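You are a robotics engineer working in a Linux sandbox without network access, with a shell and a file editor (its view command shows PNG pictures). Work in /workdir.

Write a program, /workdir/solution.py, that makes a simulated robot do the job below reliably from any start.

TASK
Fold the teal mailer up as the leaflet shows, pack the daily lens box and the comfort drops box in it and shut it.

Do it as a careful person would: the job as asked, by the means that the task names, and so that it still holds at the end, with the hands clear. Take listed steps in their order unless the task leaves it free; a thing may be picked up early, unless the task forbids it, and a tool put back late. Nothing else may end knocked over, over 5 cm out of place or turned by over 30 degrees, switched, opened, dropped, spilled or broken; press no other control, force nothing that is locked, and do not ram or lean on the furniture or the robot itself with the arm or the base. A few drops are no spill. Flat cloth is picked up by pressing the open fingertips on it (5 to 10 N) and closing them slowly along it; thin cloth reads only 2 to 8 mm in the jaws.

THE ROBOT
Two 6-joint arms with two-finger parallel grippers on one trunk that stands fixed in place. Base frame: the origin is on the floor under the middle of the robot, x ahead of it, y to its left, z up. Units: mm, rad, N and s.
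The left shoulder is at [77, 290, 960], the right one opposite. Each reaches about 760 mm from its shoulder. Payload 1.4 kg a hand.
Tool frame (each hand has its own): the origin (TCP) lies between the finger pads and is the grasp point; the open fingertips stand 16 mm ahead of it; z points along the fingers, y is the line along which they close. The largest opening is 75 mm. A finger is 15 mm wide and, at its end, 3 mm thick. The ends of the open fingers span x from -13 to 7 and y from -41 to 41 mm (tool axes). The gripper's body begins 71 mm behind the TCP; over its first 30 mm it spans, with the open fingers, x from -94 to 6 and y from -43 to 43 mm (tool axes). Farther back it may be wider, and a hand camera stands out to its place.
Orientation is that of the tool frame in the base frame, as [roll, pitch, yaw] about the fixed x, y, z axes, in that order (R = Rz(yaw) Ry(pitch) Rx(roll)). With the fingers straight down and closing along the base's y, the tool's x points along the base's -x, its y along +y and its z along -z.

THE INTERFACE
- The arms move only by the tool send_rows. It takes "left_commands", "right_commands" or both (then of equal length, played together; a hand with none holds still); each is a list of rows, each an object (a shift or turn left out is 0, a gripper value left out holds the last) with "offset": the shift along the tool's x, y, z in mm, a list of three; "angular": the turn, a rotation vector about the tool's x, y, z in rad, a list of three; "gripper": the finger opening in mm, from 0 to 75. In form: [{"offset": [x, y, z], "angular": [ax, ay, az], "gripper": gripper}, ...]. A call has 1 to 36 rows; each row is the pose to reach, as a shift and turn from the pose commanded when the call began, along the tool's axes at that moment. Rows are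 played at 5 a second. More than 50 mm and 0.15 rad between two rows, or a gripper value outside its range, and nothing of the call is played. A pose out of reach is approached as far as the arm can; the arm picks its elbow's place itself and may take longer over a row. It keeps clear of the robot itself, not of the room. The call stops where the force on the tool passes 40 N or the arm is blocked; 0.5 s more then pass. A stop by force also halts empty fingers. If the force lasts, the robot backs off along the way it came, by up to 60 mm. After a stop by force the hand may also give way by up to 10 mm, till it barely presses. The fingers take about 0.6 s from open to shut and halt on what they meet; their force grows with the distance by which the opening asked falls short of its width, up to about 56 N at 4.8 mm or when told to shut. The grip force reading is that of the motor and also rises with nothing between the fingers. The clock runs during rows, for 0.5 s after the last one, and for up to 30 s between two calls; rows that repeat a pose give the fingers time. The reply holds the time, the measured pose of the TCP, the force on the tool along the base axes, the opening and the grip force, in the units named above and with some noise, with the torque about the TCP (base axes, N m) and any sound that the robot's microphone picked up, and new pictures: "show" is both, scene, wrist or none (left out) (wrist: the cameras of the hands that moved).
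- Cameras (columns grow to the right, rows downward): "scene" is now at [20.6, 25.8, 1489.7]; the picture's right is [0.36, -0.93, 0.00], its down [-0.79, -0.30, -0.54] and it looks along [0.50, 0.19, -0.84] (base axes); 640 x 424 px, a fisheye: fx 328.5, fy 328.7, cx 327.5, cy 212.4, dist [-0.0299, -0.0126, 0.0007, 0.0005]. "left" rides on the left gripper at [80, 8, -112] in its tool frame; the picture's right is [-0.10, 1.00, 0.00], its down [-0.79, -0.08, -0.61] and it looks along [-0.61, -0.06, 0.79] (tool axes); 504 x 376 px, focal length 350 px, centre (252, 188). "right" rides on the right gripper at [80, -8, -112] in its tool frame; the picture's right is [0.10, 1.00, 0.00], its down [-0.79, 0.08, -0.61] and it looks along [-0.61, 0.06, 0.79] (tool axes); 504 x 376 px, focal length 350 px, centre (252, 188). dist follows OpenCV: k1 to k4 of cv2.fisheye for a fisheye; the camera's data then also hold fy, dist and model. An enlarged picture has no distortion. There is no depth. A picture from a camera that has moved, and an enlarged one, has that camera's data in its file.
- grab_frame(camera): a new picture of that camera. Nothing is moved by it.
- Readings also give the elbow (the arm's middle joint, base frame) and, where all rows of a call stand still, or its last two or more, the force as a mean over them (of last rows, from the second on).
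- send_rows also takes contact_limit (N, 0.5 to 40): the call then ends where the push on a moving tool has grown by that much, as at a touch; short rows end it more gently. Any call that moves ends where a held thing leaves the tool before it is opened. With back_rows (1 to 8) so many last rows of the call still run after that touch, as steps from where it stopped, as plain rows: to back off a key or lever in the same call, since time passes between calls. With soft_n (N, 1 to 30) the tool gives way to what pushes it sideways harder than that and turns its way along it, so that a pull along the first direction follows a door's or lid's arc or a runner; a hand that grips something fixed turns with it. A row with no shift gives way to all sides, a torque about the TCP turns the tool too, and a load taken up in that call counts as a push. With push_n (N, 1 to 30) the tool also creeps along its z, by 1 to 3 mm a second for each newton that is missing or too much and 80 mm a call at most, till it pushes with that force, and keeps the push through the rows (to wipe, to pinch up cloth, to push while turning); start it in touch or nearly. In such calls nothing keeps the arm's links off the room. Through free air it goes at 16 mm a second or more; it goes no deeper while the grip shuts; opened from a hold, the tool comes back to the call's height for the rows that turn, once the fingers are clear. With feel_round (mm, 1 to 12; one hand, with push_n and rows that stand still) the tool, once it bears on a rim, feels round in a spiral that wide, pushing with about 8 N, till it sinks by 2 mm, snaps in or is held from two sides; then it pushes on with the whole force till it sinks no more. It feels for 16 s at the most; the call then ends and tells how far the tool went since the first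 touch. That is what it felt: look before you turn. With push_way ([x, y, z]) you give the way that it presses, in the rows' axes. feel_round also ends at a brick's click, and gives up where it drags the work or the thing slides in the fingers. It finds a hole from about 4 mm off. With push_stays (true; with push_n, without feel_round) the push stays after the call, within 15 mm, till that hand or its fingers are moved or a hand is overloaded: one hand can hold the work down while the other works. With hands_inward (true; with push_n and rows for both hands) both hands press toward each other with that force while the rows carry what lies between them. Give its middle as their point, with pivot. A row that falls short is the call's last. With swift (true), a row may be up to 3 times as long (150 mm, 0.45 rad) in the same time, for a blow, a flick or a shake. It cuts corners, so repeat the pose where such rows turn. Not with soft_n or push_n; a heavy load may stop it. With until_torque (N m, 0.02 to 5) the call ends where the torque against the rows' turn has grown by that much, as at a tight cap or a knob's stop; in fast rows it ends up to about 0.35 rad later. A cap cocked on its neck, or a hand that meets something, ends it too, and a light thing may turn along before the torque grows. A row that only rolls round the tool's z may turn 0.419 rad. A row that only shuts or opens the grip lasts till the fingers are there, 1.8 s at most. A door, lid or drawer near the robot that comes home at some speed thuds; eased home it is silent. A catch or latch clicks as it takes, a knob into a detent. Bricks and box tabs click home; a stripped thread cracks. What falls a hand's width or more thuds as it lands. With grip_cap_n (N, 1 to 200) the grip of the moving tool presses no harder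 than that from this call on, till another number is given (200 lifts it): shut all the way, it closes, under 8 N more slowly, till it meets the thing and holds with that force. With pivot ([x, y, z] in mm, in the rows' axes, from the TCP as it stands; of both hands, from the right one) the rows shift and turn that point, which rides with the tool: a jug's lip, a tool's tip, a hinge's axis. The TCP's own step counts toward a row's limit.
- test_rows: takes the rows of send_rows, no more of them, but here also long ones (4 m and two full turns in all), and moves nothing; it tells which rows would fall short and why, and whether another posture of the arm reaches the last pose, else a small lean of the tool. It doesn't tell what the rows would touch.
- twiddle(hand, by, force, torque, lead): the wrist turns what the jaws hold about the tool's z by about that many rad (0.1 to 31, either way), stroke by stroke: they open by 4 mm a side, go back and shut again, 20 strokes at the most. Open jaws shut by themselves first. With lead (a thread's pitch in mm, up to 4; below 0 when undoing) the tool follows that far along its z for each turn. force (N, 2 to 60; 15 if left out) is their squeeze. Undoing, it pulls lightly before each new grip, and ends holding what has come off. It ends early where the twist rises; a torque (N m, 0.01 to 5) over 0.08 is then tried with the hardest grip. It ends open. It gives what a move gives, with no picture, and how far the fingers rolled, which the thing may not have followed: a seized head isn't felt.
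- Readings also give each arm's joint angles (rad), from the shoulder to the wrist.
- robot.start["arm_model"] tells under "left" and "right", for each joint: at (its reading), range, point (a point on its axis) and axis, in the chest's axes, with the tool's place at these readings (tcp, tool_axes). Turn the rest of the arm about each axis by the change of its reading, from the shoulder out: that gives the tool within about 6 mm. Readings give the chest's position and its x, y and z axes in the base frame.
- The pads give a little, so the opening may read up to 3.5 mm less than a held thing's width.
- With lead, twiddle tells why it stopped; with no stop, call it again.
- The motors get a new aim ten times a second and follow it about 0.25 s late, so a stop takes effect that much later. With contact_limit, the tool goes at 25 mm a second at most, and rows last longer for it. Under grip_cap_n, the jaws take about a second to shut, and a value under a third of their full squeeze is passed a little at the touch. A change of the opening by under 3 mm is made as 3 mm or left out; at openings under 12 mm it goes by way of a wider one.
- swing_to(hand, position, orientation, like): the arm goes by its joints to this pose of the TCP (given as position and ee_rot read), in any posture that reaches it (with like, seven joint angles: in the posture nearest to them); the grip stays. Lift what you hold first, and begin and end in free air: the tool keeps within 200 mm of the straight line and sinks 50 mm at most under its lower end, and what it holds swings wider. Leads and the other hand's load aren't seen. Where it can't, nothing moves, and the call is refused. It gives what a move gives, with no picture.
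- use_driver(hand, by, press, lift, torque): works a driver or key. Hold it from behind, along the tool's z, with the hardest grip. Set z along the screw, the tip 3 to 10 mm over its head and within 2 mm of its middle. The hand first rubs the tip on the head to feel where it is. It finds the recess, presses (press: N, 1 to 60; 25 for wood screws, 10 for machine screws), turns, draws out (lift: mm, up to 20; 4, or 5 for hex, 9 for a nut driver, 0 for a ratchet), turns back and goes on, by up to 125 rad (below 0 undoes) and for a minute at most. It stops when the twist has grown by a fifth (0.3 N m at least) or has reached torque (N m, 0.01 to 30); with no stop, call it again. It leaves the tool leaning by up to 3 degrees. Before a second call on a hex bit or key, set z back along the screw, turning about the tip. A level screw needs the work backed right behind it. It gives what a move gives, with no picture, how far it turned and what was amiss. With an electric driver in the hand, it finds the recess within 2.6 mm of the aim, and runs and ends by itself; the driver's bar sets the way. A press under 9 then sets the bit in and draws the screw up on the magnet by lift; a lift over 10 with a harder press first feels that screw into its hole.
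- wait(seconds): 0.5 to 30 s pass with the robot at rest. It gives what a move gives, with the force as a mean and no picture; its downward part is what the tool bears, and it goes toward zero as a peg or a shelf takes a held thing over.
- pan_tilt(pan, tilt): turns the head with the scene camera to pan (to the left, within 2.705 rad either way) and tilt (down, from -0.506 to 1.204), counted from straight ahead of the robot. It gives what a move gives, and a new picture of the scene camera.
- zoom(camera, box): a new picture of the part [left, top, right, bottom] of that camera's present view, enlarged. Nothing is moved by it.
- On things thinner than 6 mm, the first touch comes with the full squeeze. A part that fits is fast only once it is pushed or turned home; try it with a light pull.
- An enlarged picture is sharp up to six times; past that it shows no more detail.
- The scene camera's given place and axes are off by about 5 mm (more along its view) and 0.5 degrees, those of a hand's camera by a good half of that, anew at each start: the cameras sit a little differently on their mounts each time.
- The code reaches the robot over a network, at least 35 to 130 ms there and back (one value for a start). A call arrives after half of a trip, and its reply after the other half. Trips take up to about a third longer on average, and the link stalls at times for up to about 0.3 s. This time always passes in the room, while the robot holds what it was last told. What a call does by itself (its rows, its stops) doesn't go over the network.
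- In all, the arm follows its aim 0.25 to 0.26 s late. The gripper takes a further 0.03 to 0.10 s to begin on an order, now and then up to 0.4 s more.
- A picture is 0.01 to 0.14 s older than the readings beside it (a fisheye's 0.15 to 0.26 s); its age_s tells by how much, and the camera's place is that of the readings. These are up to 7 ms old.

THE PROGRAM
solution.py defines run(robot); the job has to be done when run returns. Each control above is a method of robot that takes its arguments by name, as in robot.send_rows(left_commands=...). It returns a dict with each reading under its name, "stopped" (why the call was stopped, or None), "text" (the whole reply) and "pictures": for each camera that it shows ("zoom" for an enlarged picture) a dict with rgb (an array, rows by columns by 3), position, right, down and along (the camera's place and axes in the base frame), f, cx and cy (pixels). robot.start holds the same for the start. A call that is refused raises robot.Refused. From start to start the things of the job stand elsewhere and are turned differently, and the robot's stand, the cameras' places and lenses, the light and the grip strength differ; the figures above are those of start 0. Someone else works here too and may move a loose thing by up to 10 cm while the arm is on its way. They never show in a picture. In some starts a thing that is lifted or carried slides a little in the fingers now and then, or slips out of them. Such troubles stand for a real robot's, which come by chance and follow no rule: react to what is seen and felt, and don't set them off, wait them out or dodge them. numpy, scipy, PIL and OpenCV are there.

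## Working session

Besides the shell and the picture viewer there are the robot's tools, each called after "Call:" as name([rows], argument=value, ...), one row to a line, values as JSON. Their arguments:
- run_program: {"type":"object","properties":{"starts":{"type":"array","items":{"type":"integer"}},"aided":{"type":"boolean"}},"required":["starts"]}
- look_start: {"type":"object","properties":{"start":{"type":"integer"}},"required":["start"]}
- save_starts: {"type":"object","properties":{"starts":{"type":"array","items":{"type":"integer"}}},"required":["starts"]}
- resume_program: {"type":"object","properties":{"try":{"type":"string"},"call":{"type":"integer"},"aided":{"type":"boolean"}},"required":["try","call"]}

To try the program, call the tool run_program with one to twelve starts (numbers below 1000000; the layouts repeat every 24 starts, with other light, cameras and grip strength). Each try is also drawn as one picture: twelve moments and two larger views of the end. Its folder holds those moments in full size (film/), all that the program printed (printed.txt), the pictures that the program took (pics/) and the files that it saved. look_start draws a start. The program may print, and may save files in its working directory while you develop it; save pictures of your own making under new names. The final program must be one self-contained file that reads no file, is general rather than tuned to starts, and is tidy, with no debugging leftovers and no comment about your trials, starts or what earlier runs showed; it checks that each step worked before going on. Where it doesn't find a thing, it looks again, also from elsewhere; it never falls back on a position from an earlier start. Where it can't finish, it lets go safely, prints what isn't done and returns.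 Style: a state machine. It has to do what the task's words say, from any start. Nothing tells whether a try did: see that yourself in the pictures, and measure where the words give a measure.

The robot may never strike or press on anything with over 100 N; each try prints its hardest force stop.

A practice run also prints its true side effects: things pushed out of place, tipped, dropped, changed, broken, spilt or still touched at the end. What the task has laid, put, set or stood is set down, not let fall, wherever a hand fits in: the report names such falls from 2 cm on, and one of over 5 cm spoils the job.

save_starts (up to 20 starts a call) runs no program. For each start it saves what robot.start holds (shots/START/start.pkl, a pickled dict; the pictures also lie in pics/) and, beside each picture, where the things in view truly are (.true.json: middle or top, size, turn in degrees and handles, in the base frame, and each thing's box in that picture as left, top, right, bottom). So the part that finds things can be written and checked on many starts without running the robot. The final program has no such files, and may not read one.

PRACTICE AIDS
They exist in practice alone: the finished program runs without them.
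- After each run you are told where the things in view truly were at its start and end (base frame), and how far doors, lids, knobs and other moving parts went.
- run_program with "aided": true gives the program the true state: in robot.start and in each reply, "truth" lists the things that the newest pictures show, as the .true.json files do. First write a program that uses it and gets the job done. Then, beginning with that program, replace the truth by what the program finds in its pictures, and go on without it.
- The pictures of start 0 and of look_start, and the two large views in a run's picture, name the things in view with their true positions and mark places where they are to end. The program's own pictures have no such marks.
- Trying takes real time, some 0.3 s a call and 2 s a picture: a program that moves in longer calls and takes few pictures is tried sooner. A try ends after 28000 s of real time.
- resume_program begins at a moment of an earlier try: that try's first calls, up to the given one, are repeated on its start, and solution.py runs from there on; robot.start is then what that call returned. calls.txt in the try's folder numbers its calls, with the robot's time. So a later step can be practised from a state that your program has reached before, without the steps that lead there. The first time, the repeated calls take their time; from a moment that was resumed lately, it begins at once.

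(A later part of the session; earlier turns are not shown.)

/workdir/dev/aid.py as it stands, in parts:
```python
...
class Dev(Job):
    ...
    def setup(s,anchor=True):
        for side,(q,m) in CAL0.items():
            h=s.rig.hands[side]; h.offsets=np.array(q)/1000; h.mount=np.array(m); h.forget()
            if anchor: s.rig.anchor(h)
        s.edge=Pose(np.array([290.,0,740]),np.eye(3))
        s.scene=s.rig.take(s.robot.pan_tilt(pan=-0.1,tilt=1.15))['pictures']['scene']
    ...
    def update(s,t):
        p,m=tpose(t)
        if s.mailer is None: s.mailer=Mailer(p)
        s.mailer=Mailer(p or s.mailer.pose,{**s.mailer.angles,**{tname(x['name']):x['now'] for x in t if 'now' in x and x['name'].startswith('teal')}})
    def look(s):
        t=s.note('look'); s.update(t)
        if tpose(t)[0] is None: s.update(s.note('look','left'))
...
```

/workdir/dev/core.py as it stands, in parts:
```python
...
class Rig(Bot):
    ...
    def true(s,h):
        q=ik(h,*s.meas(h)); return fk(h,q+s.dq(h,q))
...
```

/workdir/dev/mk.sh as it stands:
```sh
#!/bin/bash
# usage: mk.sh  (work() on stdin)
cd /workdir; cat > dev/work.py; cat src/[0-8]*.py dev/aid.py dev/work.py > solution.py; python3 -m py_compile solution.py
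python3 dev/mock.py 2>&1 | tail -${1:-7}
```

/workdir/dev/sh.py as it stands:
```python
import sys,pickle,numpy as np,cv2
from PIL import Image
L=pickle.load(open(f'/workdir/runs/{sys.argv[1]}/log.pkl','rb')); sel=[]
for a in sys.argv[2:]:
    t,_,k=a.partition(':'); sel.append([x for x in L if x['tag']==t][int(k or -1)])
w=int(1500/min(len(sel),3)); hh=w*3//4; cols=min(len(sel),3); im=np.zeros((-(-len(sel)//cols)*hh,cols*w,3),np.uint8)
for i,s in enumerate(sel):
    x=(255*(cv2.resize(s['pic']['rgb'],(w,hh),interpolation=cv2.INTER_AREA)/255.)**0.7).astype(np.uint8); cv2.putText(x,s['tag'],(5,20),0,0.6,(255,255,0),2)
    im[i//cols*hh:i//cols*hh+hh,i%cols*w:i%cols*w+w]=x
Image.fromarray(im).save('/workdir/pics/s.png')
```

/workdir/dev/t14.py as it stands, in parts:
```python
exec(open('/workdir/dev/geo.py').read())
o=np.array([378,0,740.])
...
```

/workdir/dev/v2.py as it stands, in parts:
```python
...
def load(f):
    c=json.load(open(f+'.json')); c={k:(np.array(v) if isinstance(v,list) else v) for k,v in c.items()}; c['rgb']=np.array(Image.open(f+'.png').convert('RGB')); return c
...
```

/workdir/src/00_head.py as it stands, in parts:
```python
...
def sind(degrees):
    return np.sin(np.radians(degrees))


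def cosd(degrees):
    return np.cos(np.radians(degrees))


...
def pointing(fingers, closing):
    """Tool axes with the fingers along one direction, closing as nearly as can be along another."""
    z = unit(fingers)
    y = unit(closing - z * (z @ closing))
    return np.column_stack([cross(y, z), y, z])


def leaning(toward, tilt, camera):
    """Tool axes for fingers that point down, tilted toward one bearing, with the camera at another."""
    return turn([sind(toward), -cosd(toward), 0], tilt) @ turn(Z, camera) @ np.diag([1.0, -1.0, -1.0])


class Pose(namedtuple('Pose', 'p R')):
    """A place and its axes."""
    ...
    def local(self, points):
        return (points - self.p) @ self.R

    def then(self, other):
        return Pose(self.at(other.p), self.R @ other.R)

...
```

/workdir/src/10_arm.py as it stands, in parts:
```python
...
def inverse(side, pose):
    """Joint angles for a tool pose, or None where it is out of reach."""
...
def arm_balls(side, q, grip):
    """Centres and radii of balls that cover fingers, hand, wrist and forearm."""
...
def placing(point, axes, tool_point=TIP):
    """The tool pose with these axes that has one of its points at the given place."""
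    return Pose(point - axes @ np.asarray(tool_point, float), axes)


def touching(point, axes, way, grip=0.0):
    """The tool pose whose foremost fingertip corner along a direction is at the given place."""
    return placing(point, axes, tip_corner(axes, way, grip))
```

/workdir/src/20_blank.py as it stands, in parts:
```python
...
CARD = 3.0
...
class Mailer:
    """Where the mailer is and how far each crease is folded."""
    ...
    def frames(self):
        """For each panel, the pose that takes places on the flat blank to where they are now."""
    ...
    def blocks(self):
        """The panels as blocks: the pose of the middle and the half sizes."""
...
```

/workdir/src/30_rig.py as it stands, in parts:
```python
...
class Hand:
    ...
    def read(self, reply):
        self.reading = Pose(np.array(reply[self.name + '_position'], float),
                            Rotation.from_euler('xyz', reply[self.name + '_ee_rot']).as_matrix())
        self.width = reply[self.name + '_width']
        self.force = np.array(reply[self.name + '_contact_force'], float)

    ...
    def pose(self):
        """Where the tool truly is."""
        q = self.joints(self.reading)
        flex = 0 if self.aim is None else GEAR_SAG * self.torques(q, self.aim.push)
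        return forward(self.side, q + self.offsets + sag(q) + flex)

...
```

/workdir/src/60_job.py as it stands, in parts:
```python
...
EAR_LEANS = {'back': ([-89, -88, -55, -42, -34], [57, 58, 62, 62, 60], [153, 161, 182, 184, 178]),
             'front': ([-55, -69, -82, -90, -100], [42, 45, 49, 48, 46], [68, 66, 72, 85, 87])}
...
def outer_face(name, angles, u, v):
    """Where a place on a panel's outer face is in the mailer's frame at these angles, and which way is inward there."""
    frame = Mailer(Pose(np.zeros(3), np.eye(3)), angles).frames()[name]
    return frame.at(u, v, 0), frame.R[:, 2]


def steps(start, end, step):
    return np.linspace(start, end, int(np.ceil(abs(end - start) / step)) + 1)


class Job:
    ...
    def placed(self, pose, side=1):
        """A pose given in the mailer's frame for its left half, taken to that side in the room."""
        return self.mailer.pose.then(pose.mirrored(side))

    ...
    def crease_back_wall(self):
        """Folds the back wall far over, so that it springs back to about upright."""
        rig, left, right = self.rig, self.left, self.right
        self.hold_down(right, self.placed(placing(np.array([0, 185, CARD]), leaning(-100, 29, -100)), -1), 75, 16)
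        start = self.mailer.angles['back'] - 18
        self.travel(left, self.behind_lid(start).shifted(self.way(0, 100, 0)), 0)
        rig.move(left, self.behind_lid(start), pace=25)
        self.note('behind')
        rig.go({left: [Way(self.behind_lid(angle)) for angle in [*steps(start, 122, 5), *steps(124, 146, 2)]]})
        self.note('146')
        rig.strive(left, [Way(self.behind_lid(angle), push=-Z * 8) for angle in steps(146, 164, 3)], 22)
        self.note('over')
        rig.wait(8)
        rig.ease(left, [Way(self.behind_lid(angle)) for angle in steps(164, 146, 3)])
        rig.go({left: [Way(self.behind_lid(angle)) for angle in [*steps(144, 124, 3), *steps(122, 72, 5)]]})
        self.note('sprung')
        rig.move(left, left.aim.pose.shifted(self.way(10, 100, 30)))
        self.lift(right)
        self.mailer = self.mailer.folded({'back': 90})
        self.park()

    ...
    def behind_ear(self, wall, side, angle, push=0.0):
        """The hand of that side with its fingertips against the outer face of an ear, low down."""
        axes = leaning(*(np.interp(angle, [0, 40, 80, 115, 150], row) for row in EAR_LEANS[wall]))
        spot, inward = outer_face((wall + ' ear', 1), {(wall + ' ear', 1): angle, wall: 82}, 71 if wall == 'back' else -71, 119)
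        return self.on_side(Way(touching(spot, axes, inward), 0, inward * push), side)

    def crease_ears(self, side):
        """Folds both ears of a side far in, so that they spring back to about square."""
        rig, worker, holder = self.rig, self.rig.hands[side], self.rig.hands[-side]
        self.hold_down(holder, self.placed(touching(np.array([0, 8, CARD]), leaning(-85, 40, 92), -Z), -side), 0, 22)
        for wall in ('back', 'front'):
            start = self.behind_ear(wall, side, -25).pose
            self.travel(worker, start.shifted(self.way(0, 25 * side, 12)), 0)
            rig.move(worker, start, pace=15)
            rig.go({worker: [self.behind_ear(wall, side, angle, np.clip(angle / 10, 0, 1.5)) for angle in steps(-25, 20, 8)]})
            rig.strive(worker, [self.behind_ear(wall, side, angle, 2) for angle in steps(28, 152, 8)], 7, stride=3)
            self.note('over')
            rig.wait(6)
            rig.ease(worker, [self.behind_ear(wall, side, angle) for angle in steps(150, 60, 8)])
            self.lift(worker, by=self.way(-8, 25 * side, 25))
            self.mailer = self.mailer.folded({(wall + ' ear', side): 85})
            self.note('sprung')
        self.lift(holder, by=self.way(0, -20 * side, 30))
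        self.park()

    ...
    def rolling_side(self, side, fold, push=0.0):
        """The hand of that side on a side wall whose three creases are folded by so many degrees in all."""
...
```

View /workdir/pics/s.png

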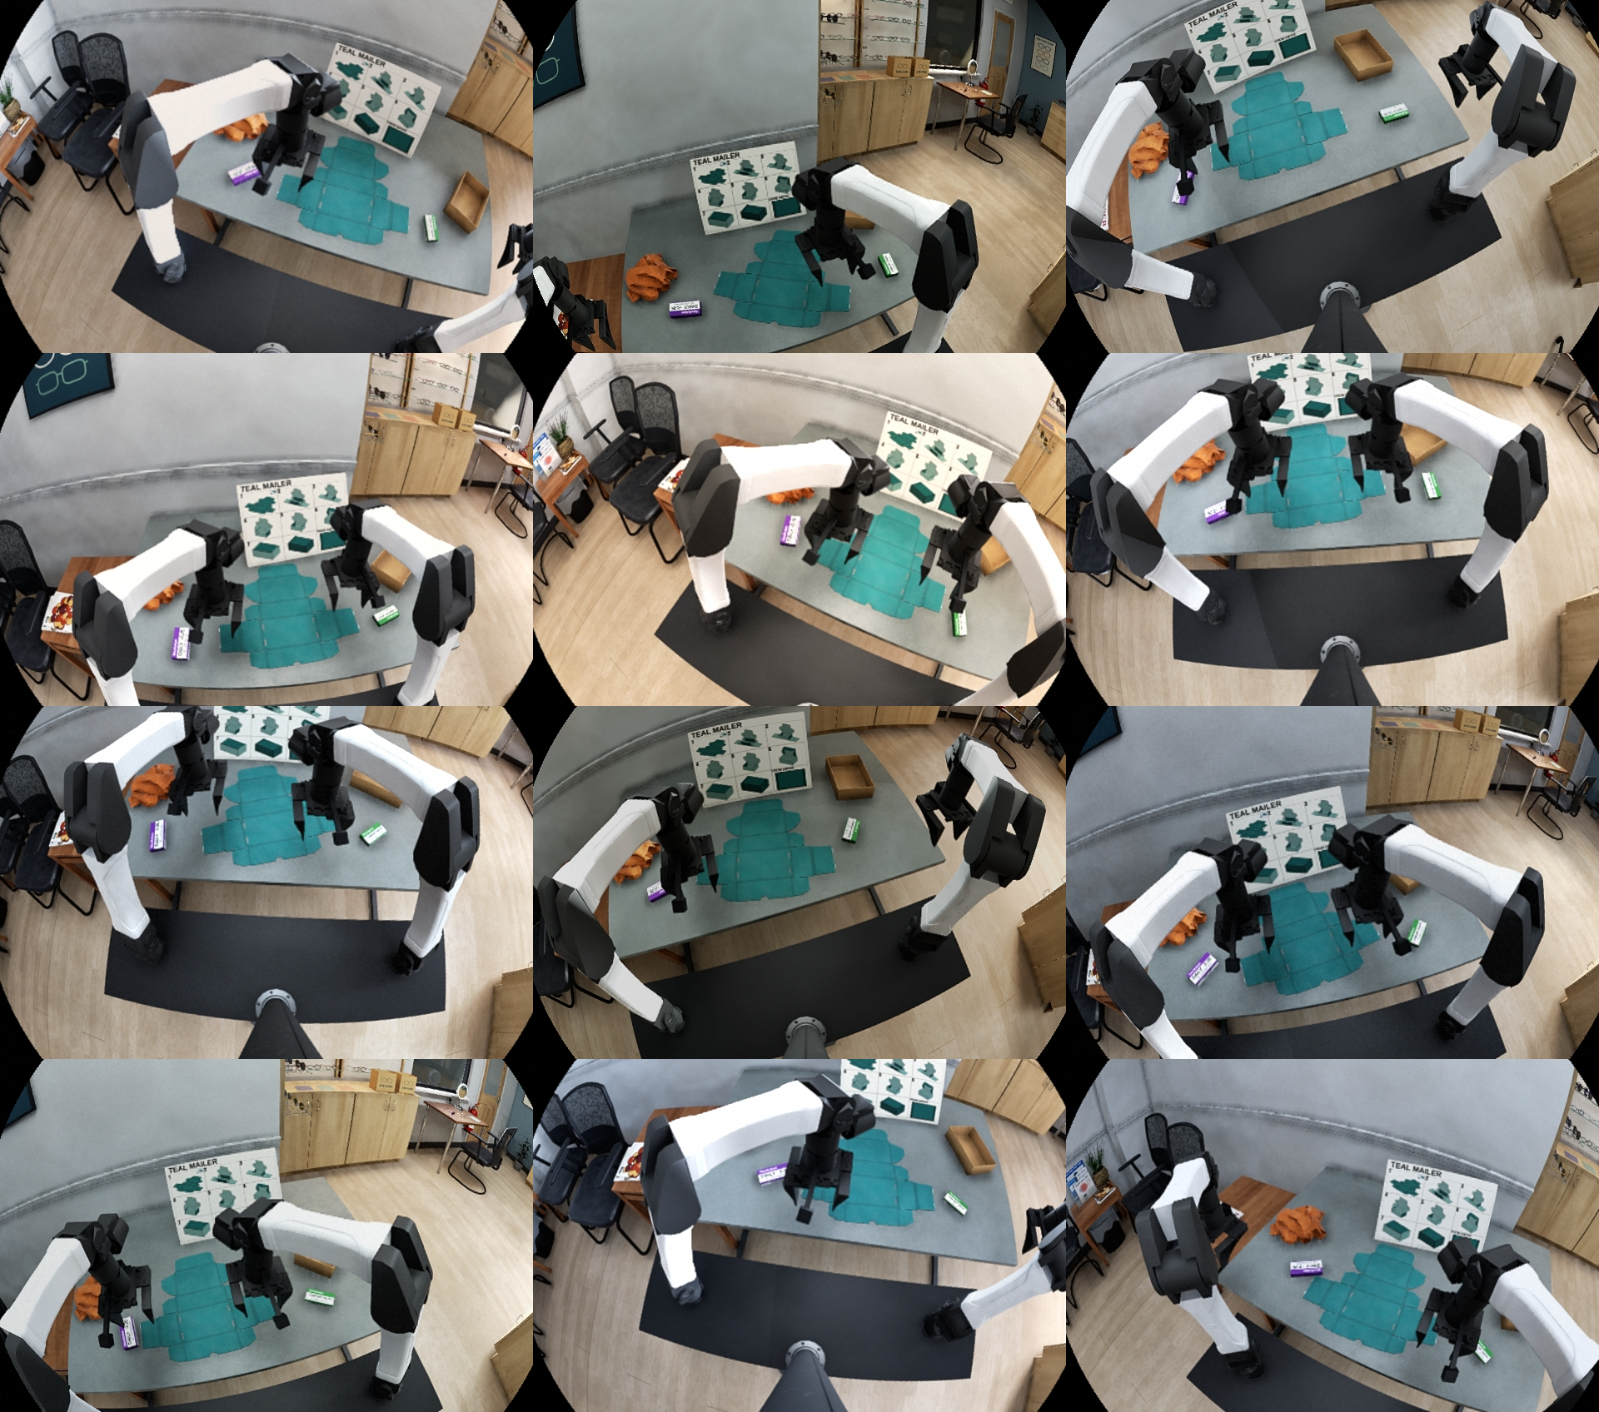

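View /workdir/runs/031_start0/film/10_184s.png

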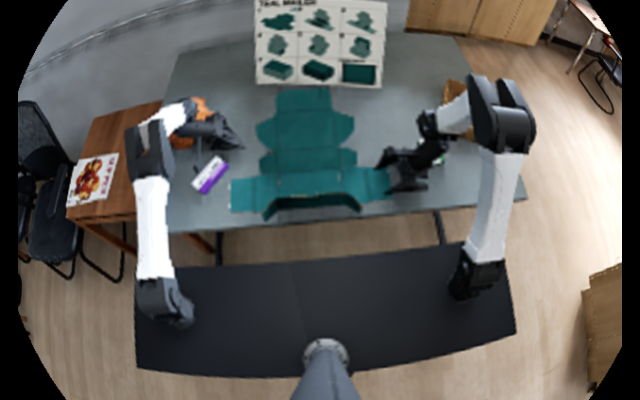

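```bash
cd /workdir; python3 - <<'EOF'
import json,glob,pickle,numpy as np
names=set()
for n in range(12):
    out={}
    for f in glob.glob(f'shots/{n}/pics/*.true.json'):
        j=json.load(open(f)); T=j.get('things',j) if isinstance(j,dict) else j
        for t in T:
            names.add(t['name'])
            if not t['name'].startswith('teal mailer '): out[t['name']]=t
    print(n,'; '.join('%s %s %s y%.0f'%(k[:6],np.round(v.get('centre',v.get('top'))).astype(int),np.round(v['size']).astype(int) if n==0 else '',v['yaw']) for k,v in sorted(out.items())))
print([n for n in names if not n.startswith('teal')])
L=pickle.load(open('runs/031_start0/log.pkl','rb')); print(L[-1]['hands'])
EOF
```

```text
0 comfor [ 468 -362  749] [90 45 19] y-164; daily  [450 282 750] [108  52  20] y140; mailin [ 617 -518  770] [200 140  60] y155; teal m [461 -58 741] [176 108   3] y-86Traceback (most recent call last):
  File "<stdin>", line 10, in <module>
  File "<stdin>", line 10, in <genexpr>
KeyError: 'yaw'
```

```bash
cd /workdir; cat src/[0-2]*.py > /tmp/lib.py; python3 - <<'EOF'
exec(open('/tmp/lib.py').read())
import json,glob,pickle
np.set_printoptions(precision=0,suppress=True,linewidth=200)
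def ground(c,px,z):
    u=cv2.fisheye.undistortPoints(px.reshape(-1,1,2).astype(float),np.array([[c['f'],0,c['cx']],[0,c['fy'],c['cy']],[0,0,1]]),np.array(c['dist'],float)).reshape(-1,2)
    d=u[:,:1]*c['right']+u[:,1:]*c['down']+np.array(c['along']); return c['position']+d*((z-c['position'][2])/d[:,2:])
for n in range(12):
    out={}
    for f in glob.glob(f'shots/{n}/pics/*.true.json'):
        j=json.load(open(f)); T=j.get('things',j) if isinstance(j,dict) else j
        for t in T:
            if not t['name'].startswith('teal mailer ') and 'yaw' in t: out[t['name']]=t
    c=pickle.load(open(f'shots/{n}/start.pkl','rb'))['pictures']['scene']; hsv=cv2.cvtColor(c['rgb'],cv2.COLOR_RGB2HSV)
    m=(hsv[...,0]>4)&(hsv[...,0]<16)&(hsv[...,1]>170)&(hsv[...,2]>70); P=ground(c,np.argwhere(m)[:,::-1],765); P=P[(P[:,0]>400)&(P[:,0]<900)&(P[:,1]>100)&(P[:,1]<560)]
    print(n,'; '.join('%s %s y%.0f'%(k[:6],np.round(v['centre'][:2]).astype(int),v['yaw']) for k,v in sorted(out.items())),'tee',np.percentile(P[:,:2],[1,99],axis=0).T.ravel() if len(P)>20 else '')
L=pickle.load(open('runs/031_start0/log.pkl','rb')); p=Pose(*L[-1]['hands'][1][0]); print(p.p)
c,r=arm_balls(1,inverse(1,p),0); i=np.argsort(c[:,2]-r); print([(k//6,c[k].round(),round(c[k,2]-r[k]-740)) for k in i if c[k,1]>330][:5])
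EOF
```

```text
0 comfor [ 468 -362] y-164; daily  [450 282] y140; mailin [ 617 -518] y155; teal m [461 -58] y-86 tee [551. 651. 295. 450.]
1 comfor [ 438 -487] y-11; daily  [498 208] y85; teal m [ 483 -112] y-118 tee [554. 770. 227. 533.]
2 comfor [ 406 -357] y90; daily  [405 359] y152; teal m [457  23] y-94 tee [515. 701. 406. 556.]
3 comfor [ 427 -413] y107; daily  [383 257] y-1; teal m [421 -84] y-86 tee [501. 607. 270. 390.]
4 comfor [ 380 -301] y22; daily  [433 316] y20; teal m [429  -5] y-88 tee [507. 618. 328. 458.]
5 comfor [ 424 -321] y-175; daily  [380 353] y109; teal m [431  53] y-85 tee [506. 639. 371. 555.]
6 comfor [ 473 -291] y-51; daily  [433 411] y13; teal m [476  39] y-75 tee [564. 755. 420. 558.]
7 comfor [ 492 -336] y144; daily  [481 321] y100; teal m [460 -26] y-102 tee [568. 690. 330. 522.]
8 comfor [ 390 -366] y-41; daily  [404 331] y-46; teal m [415 -24] y-80 tee [525. 639. 332. 495.]
9 comfor [ 412 -283] y-123; daily  [435 349] y10; teal m [433  83] y-88 tee [497. 676. 471. 558.]
10 comfor [ 479 -438] y-124; daily  [481 179] y-64; teal m [ 473 -134] y-86 tee 
11 comfor [ 424 -233] y-119; daily  [445 401] y125; teal m [413 138] y-85 tee [513. 698. 425. 559.]
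[544. 193. 745.]
[(np.int64(6), array([632., 346., 825.]), 44), (np.int64(6), array([621., 345., 825.]), 44), (np.int64(6), array([610., 344., 825.]), 44), (np.int64(6), array([599., 343., 825.]), 44), (np.int64(6), array([588., 342., 826.]), 45)]
```

```bash
cd /workdir; python3 - <<'EOF'
p='src/60_job.py'; s=open(p).read()
s=s.replace("steps(146, 164, 3)","steps(146, 156, 3)").replace("steps(164, 146, 3)","steps(156, 146, 3)")
s=s.replace('''        spot, inward = outer_face((wall + ' ear', 1), {(wall + ' ear', 1): angle, wall: 82}, 71 if wall == 'back' else -71, 119)
''','''        end = 1 if wall == 'back' else -1
        spot, inward = outer_face((wall + ' ear', 1), {(wall + ' ear', 1): max(angle, 0), wall: 87}, 71 * end, 119)
        spot = spot + min(angle, 0) * np.array([-0.75 * end, 0, 0]) - Y * np.interp(angle, [-25, 0], [13, 0])
''')
s=s.replace("start = self.behind_ear(wall, side, -25).pose","first = min(self.mailer.angles[wall + ' ear', side], 0) - 25\n            start = self.behind_ear(wall, side, first).pose")
s=s.replace("for angle in steps(-25, 20, 8)]","for angle in steps(first, 20, 8)]")
open(p,'w').write(s)
EOF
dev/mk.sh <<'EOF'
MOCK=((380,0),0,{'back':48})
def work(d):
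    d.setup(); d.half=85; d.look(); d.mailer.angles.update(back=47,front=95); d.crease_back_wall(); d.look()
    for s in (1,-1): d.mailer.angles['back ear',s]=min(d.mailer.angles['back ear',s],-20)
    d.crease_ears(1); d.look(); d.crease_ears(-1); d.look()
EOF
sed -n 192,196p runs/031_start0/calls.txt
```

```text
mock ok 204 calls 153 s; cpu 2.2
192 169.8 s test_rows
193 174.2 s send_rows
194 175.0 s swing_to
195 175.1 s zoom
196 175.3 s test_rows
```

Call:
resume_program(try="runs/031_start0", call=194, aided=true)

```text
start 0: the program ran to its end; ended at 233 s after 51 calls; force stops 0; side effects: none; picture: runs/033_start0/film.png
truly, at the start (base frame, mm): teal mailer middle [461.0, -58.0, 741.0], turned -86.0 degrees; daily lens box middle [450.0, 282.0, 750.0], turned 140.0 degrees; teal mailer inside top [465.0, -57.0, 743.0], turned -86.0 degrees; comfort drops box middle [468.0, -362.0, 749.0], turned -164.0 degrees; teal mailer left front ear middle [370.0, 45.0, 741.0], turned to -0.0 degrees (shut 90.0, open 0.0); teal mailer left inner wall middle [448.0, 131.0, 741.0], turned to 0.0 degrees (shut 90.0, open 0.0); teal mailer left wall top middle [450.0, 97.0, 741.0], turned to 0.0 degrees (shut 90.0, open 0.0); teal mailer left outer wall middle [453.0, 62.0, 741.0], turned to -0.0 degrees (shut 90.0, open 0.0); teal mailer front wall middle [376.0, -63.0, 741.0], turned to 0.0 degrees (shut 90.0, open 0.0); teal mailer left back ear middle [537.0, 56.0, 741.0], turned to 0.0 degrees (shut 90.0, open 0.0); mailing box middle [617.0, -518.0, 770.0], turned 155.0 degrees; teal mailer back wall middle [546.0, -52.0, 741.0], turned to -0.0 degrees (shut 90.0, open 0.0); teal mailer right front ear middle [384.0, -172.0,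 741.0], turned to -0.0 degrees (shut 90.0, open 0.0); teal mailer left lid wing middle [623.0, 53.0, 741.0], turned to 0.0 degrees (shut 90.0, open 0.0); teal mailer right inner wall middle [473.0, -246.0, 741.0], turned to 0.0 degrees (shut 90.0, open 0.0); teal mailer right outer wall middle [469.0, -177.0, 741.0], turned to -0.0 degrees (shut 90.0, open 0.0)
truly, at the end (base frame, mm): teal mailer middle [385.0, 7.0, 741.0], turned -90.0 degrees; daily lens box middle [450.0, 282.0, 750.0], turned 140.0 degrees; teal mailer inside top [389.0, 7.0, 743.0], turned -90.0 degrees; comfort drops box middle [468.0, -362.0, 749.0], turned -164.0 degrees; teal mailer front wall middle [326.0, 7.0, 772.0], turned to 80.9 degrees (shut 90.0, open 0.0); teal mailer back wall middle [438.0, 7.0, 773.0], turned to 91.4 degrees (shut 90.0, open 0.0); teal mailer lid middle [436.0, 7.0, 857.0], turned to 0.5 degrees (shut 90.0, open 0.0); teal mailer right front ear middle [311.0, -96.0, 769.0], turned to -41.1 degrees (shut 90.0, open 0.0); teal mailer right outer wall middle [385.0, -113.0, 742.0], turned to 0.1 degrees (shut 90.0, open 0.0); teal mailer right lid wing middle [436.0, -93.0, 857.0], turned to 0.0 degrees (shut 90.0, open 0.0); teal mailer right wall top middle [385.0, -148.0, 742.0], turned to -0.2 degrees (shut 90.0, open 0.0); teal mailer left front ear middle [311.0, 110.0, 769.0], turned to -41.2 degrees (shut 90.0, open 0.0); teal mailer tuck flap middle [433.0, 7.0, 937.0], turned to 0.4 degrees (shut 90.0, open 0.0); teal mailer left lid wing middle [435.0, 107.0, 857.0], turned to 1.3 degrees (shut 90.0, open 0.0); teal mailer left back ear middle [450.0, 113.0, 772.0], turned to -30.4 degrees (shut 90.0, open 0.0); teal mailer left outer wall middle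 [385.0, 127.0, 742.0], turned to 0.0 degrees (shut 90.0, open 0.0)
truly, parts that move: teal mailer left front ear turns from 90 (shut) to 0 (open) degrees: -0 at the start, -72.8 to -0 on the way, -41.2 at the end; teal mailer left inner wall turns from 90 (shut) to 0 (open) degrees: 0 at the start, 0 to 0.1 on the way, 0.1 at the end; teal mailer left wall top turns from 90 (shut) to 0 (open) degrees: 0 at the start, 0 to 0.2 on the way, 0.2 at the end; teal mailer left outer wall turns from 90 (shut) to 0 (open) degrees: -0 at the start, -0.1 to -0 on the way, 0 at the end; teal mailer front wall turns from 90 (shut) to 0 (open) degrees: 0 at the start, 0 to 159.4 on the way, 80.9 at the end; teal mailer left back ear turns from 90 (shut) to 0 (open) degrees: 0 at the start, -58.4 to 0 on the way, -30.4 at the end; teal mailer back wall turns from 90 (shut) to 0 (open) degrees: -0 at the start, -0 to 156.3 on the way, 91.4 at the end; teal mailer right front ear turns from 90 (shut) to 0 (open) degrees: -0 at the start, -72.8 to 1.4 on the way, -41.1 at the end
look: M(382,-1,741) y0 t0 Lfe=-41 Rfe=-41 | 
behind: M(383,0,747) y0 t3 Ro=3 Rfe=-41 back=47 | l e[0 5 3] F[2 6 1] w0 r e[-2  0  1] F[ 1 -2 25] w75 P[  0   0 -16]
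146: M(383,0,741) y0 t0 Lbe=-2 Lw=4 back=137 lid=2 front=95 Rbe=-2 Lfe=-41 | l e[-1 -4  8] F[-2  3  8] w0 r e[-2  0  1] F[ 2  0 24] w75 P[  0   0 -16]
over: M(383,0,741) y0 t0 Lbe=-31 Lw=2 back=150 lid=-4 front=92 Lfe=-41 Rbe=-31 | l e[-3 -3  5] F[-1  0 21] w0 P[  1   0 -13] r e[-2  0  1] F[ 3 -1 24] w75 P[  0   0 -16]
sprung: M(383,0,742) y0 t0 Lbe=-30 Rbe=-30 Rfe=-41 back=94 | l e[0 0 0] F[-4 -1  0] w0 r e[-2  0  1] F[ 2 -1 25] w75 P[  0   0 -16]
look: M(383,0,742) y0 t0 Lfe=-41 Rfe=-41 Rbe=-30 Lbe=-30 | 
STOP stopped in row 21 (right hand): the arm was blocked (forearm on someth
ERR [('work', 933), ('crease_ears', 759), ('hold_down', 619), ('hover', 606), ('travel', 597), ('travel', 490), ('go', 420)] Trouble('a move was stopped: stopped in row 21 (right hand): the arm was blocked (forearm on something outside); the commanded pose is now the measured one')
err: M(385,7,741) y0 t0 front=81 back=91 Rfe=-41 Rbe=-30 Lfe=-41 Lbe=-30 | r e[0 0 0] F[ 3  2 -2] w0
```

```bash
cd /workdir; python3 dev/sh.py 033_start0 over look err; python3 - <<'EOF'
exec(open('/tmp/lib.py').read())
import pickle
np.set_printoptions(precision=0,suppress=True,linewidth=200)
L=pickle.load(open('runs/033_start0/log.pkl','rb')); p=Pose(*L[-1]['hands'][-1][0]); print(p.p, p.R[:,2]*100)
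c,r=arm_balls(-1,inverse(-1,p),0)
M=Mailer(Pose(np.array([383,0,740.]),np.eye(3)),{'back':94,'front':92})
for (P,h),k in zip(M.blocks(),M.frames()):
    d=np.linalg.norm(np.maximum(abs(P.local(c))-h,0),axis=1)-r
    if d.min()<25: print(k,d.min().round(),d.argmin()//6,c[d.argmin()])
EOF
```

```text
[374. -19. 799.] [  9.  66. -75.]
lid 9.0 2 [398. -29. 906.]
tuck -15.0 6 [401. -69. 980.]
('wing', -1) 15.0 2 [395. -74. 866.]
```

View /workdir/pics/s.png

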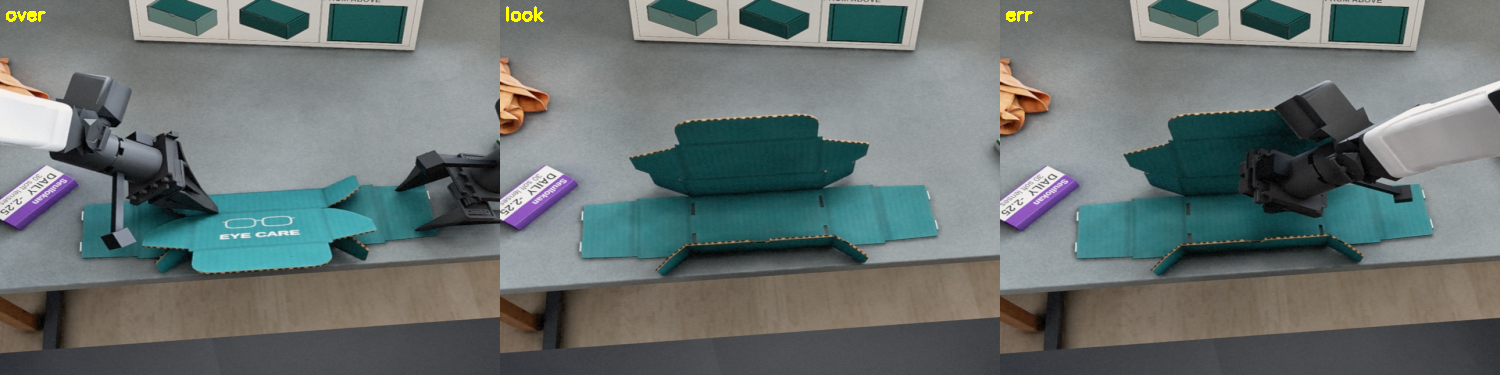

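```bash
cd /workdir; cat > dev/cl.py <<'EOF'
# clearance of src poses: exec this, then rep(side,pose,grip,angles,other)
import glob,numpy as np
G={}; exec(open('/workdir/dev/geo.py').read(),G)
exec(''.join(open(f).read() for f in sorted(glob.glob('/workdir/src/[0-8]*.py'))))
np.set_printoptions(precision=0,suppress=True,linewidth=200)
J=Job.__new__(Job); O=np.array([378,0,740.]); J.mailer=Mailer(Pose(O,np.eye(3)))
def at(y=0,x=378):
    global O; O=np.array([x,y,740.]); J.mailer=Mailer(Pose(O,np.eye(3)))
HN={1:'left',-1:'right'}
def gp(side,pose,grip,ang,other=None,skip=(),kmin=1):
    T=G['poses'](ang,O); return G['gaps'](HN[side],pose.p,pose.R,grip,T,None if other is None else tuple(other),skip,kmin)
def rep(tag,side,pose,grip,ang,other=None,skip=(),kmin=1):
    T=G['poses'](ang,O); print(tag,np.round(gp(side,pose,grip,ang,other,skip,kmin)),G['boxgap'](HN[side],pose.p,pose.R,grip,T,kmin,skip,who=True))
search,soft=G['search'],G['soft']
EOF
cat > dev/t15.py <<'EOF'
exec(open('/workdir/dev/cl.py').read())
def astride(side,angle,lean,v,r=80):
    frame = Mailer(Pose(np.zeros(3), np.eye(3)), {'front': angle}).frames()['front']
    return J.placed(frame.then(placing(np.array([-r, v, CARD / 2]), pointing([cosd(lean), -sind(lean), 0], Z))), side)
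for lean,v,a in ((35,45,88),(35,45,84),(45,45,86),(50,40,86),(55,35,86)):
  for ears in (-30,88):
    rep(('hold',lean,v,a,ears),-1,astride(-1,a,lean,v),3,{'B':95,'F':a,'Rf':ears,'Rb':ears},skip=('F',))
H=astride(-1,86,42,45)
for wall,k in (('back','Lb'),('front','Lf')):
  for a in (-60,-30,0,40,80,115,150):
    ang={'B':94,'F':86,'Lf':-30,'Lb':88,k:a+8 if a>-40 else -35}; rep((wall,a),1,J.behind_ear(wall,1,a).pose,0,ang,H)
for f in (20,50,70,90,120,150,180,210,240,270):
    w=J.rolling_side(1,f); over=max(f-90,0); t=min(.8*over,88)
    rep(('roll',f),1,w.pose,w.grip,{'B':92,'F':86,'Lf':90,'Lb':90,'Rf':90,'Rb':90,'Lo':min(f,90),'Lt':t,'Li':over-t},H,skip=('Lo','Lt','Li'))
EOF
python3 dev/t15.py
```

```text
('hold', 35, 45, 88, -30) [ 63. 127.  59.   6.  99.] ('Rf', 6)
('hold', 35, 45, 88, 88) [ 63. 127.  59.   6.  99.] ('Rf', 6)
('hold', 35, 45, 84, -30) [ 57. 116.  58.   6.  99.] ('Rf', 6)
('hold', 35, 45, 84, 88) [ 57. 116.  58.   6.  99.] ('Rf', 6)
('hold', 45, 45, 86, -30) [ 51. 119.  44.   0.  99.] ('Rf', 0)
('hold', 45, 45, 86, 88) [ 51. 119.  44.  -1.  99.] ('Rf', -1)
('hold', 50, 40, 86, -30) [ 48. 110.  31.  -1.  99.] ('Rf', -1)
('hold', 50, 40, 86, 88) [ 48. 110.  31.   0.  99.] ('Rf', 0)
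('hold', 55, 35, 86, -30) [ 46. 100.  17.  -0.  99.] ('Rf', 0)
('hold', 55, 35, 86, 88) [ 46. 100.  17.  -1.  99.] ('Rf', -1)
('back', -60) [ 44. 222.  31.  20. 213.] ('Lb', 20)
('back', -30) [ 44. 221.  31.   8. 197.] ('Lb', 8)
('back', 0) [ 44. 214.  31.  18. 193.] ('Lb', 18)
('back', 40) [ 43. 184.  30.  27. 176.] ('Li', 27)
('back', 80) [ 43. 102.  28.  21. 153.] ('Lw', 21)
('back', 115) [ 23.  59.  25.   6. 129.] ('Lw', 6)
('back', 150) [ 32.  62.  15.  -0. 104.] ('Lw', 0)
('front', -60) [  9.  -3.  58.  27. 120.] ('Lf', 27)
('front', -30) [ 14.  17.  46.  15. 111.] ('Lf', 15)
('front', 0) [ 17.  39.  43.  18. 119.] ('Lf', 18)
('front', 40) [ 29.  73.  38.  20. 136.] ('Lf', 20)
('front', 80) [ 45. 116.  28.  17. 132.] ('Lf', 17)
('front', 115) [ 61. 155.  25.  14. 114.] ('Lf', 14)
('front', 150) [ 61. 165.  29.  10.  95.] ('Lw', 10)
('roll', 20) [ 43. 103.  37. 113. 235.] ('Lw', 113)
('roll', 50) [ 50.  98.  99.  66. 196.] ('Lw', 66)
('roll', 70) [ 74.  97. 128.  33. 163.] ('Lw', 33)
('roll', 90) [ 77.  93. 142.  19. 127.] ('T', 19)
('roll', 120) [ 85.  75. 136.  -0.  71.] ('T', 0)
('roll', 150) [ 82.  78. 120.  -1.  74.] ('T', -1)
('roll', 180) [ 81.  81. 107.  -1.  73.] ('T', -1)
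('roll', 210) [81. 81. 90. -1. 66.] ('lid', -1)
('roll', 240) [79. 82. 67. -0. 67.] ('lid', 0)
('roll', 270) [76. 84. 59. -0. 72.] ('lid', 0)
```

```bash
cd /workdir; cat > dev/t16.py <<'EOF'
exec(open('/workdir/dev/cl.py').read())
import sys
def astride(side,angle,lean,v,r=80):
    frame = Mailer(Pose(np.zeros(3), np.eye(3)), {'front': angle}).frames()['front']
    return J.placed(frame.then(placing(np.array([-r, v, CARD / 2]), pointing([cosd(lean), -sind(lean), 0], Z))), side)
H=astride(-1,85,33,38)
wall=sys.argv[1]; k={'back':'Lb','front':'Lf'}[wall]; end=1 if wall=='back' else -1
def pose(a,x):
    spot, inward = outer_face((wall + ' ear', 1), {(wall + ' ear', 1): max(a, 0), wall: 87}, 68 * end, 119)
    spot = spot + min(a, 0) * np.array([-0.75 * end, 0, 0]) - Y * np.interp(a, [-25, 0], [10, 0])
    return J.placed(touching(spot,leaning(*x),inward))
prev=None
for a in (150,115,80,40,0,-45):
    x0=np.array([np.interp(a,[0,40,80,115,150],r) for r in EAR_LEANS[wall]]) if prev is None else prev
    def f(x):
        P=pose(a,x); v=[]
        for B in (94,82):
            ang={'B':B,'F':85,'Lf':-25,'Lb':88,k:a+6 if a>-40 else -25}; v+=gp(1,P,0,ang,H)
        return soft(np.minimum(v,30),3)-(0 if prev is None else 0.06*np.linalg.norm(x-prev))
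    x,b=search(f,x0,[12,6,12],260); prev=x
    rep((wall,a,np.round(x)),1,pose(a,x),0,{'B':94,'F':85,'Lf':-25,'Lb':88,k:a+6 if a>-40 else -25},H)
if wall=='back':
  for lean,v,a in ((35,38,86),(30,38,86),(30,45,86),(30,38,83),(25,38,84)): rep(('hold',lean,v,a),-1,astride(-1,a,lean,v),3,{'B':95,'F':a,'Rf':88,'Rb':88},skip=('F',))
else:
  for fl,u in ((28,-10),(32,-12),(35,-12),(35,-5),(40,0)):
    for f in (120,180,240,270):
        over=max(f-90,0); t=min(.8*over,88); spot,_=outer_face(('inner',1),{('outer',1):90,('top',1):t,('inner',1):over-t},u,np.interp(f,[100,150,195,245],[196,180,180,203]))
        grip=max(91.5-spot[1],44*(f<200)*(f>130)); P=J.placed(placing(spot,pointing([np.tan(np.radians(fl)),0,-1],Y),(7,-grip/2,16)))
        rep(('roll',fl,u,f),1,P,grip,{'B':94,'F':86,'Lf':90,'Lb':90,'Rf':90,'Rb':90},H,skip=('Lf','Lb'),kmin=0)
EOF
python3 dev/t16.py back > /tmp/a & python3 dev/t16.py front > /tmp/b; wait; cat /tmp/a /tmp/b
```

```text
('back', 150, array([-13.,  54., 187.])) [48. 66. 30.  8. 51.] ('lid', 8)
('back', 115, array([-40.,  56., 224.])) [ 34.  71.  29.  25. 106.] ('Lw', 25)
('back', 80, array([-50.,  54., 220.])) [ 44. 100.  30.  26. 134.] ('Lb', 26)
('back', 40, array([-90.,  54., 180.])) [ 47. 172.  30.  27. 171.] ('Li', 27)
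('back', 0, array([-107.,   58.,  163.])) [ 32. 217.  24.  24. 188.] ('Lb', 24)
('back', -45, array([-105.,   56.,  165.])) [ 28. 217.  27.  26. 203.] ('Lb', 26)
('hold', 35, 38, 86) [ 61. 121.  59.  12.  99.] ('Rf', 12)
('hold', 30, 38, 86) [ 66. 121.  61.  17.  99.] ('Rf', 17)
('hold', 30, 45, 86) [ 65. 121.  61.  10.  99.] ('Rf', 10)
('hold', 30, 38, 83) [ 62. 113.  60.  17.  99.] ('Rf', 17)
('hold', 25, 38, 84) [ 69. 116.  62.  21.  99.] ('Rf', 21)
('front', 150, array([-93.,  47., 100.])) [ 63. 160.  23.  12.  68.] ('Lf', 12)
('front', 115, array([-93.,  49.,  89.])) [ 59. 167.  19.  15.  90.] ('Lf', 15)
('front', 80, array([-100.,   48.,   76.])) [ 49. 161.  21.  18. 110.] ('Lf', 18)
('front', 40, array([-79.,  55.,  55.])) [ 28.  67.  30.  25. 131.] ('Lf', 25)
('front', 0, array([-81.,  59.,  47.])) [ 19.  40.  24.  17. 145.] ('Lf', 17)
('front', -45, array([-76.,  50.,  86.])) [ 18.  52.  31.  15. 117.] ('Lf', 15)
('roll', 28, -10, 120) [ 83.  73. 137.  -0.  52.] ('T', 0)
('roll', 28, -10, 180) [ 78.  69. 107.  -0.  42.] ('T', 0)
('roll', 28, -10, 240) [76. 70. 67. -0. 26.] ('lid', 0)
('roll', 28, -10, 270) [73. 72. 59. -1. 38.] ('lid', -1)
('roll', 32, -12, 120) [ 77.  64. 136.   2.  52.] ('T', 2)
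('roll', 32, -12, 180) [ 72.  61. 105.   4.  40.] ('T', 4)
('roll', 32, -12, 240) [70. 65. 66.  7. 24.] ('lid', 7)
('roll', 32, -12, 270) [67. 69. 57.  7. 35.] ('lid', 7)
('roll', 35, -12, 120) [ 73.  59. 134.   8.  52.] ('T', 8)
('roll', 35, -12, 180) [ 68.  58. 104.  10.  39.] ('T', 10)
('roll', 35, -12, 240) [66. 65. 64. 12. 24.] ('lid', 12)
('roll', 35, -12, 270) [63. 69. 56. 12. 35.] ('F', 12)
('roll', 35, -5, 120) [ 74.  65. 134.   1.  51.] ('T', 1)
('roll', 35, -5, 180) [ 70.  65. 104.   3.  40.] ('T', 3)
('roll', 35, -5, 240) [68. 71. 64.  5. 24.] ('lid', 5)
('roll', 35, -5, 270) [65. 75. 56.  6. 36.] ('lid', 6)
('roll', 40, 0, 120) [ 69.  65. 132.   6.  50.] ('T', 6)
('roll', 40, 0, 180) [ 65.  65. 102.   8.  40.] ('T', 8)
('roll', 40, 0, 240) [63. 77. 62. 10. 25.] ('lid', 10)
('roll', 40, 0, 270) [60. 82. 53. 11. 37.] ('lid', 11)
```

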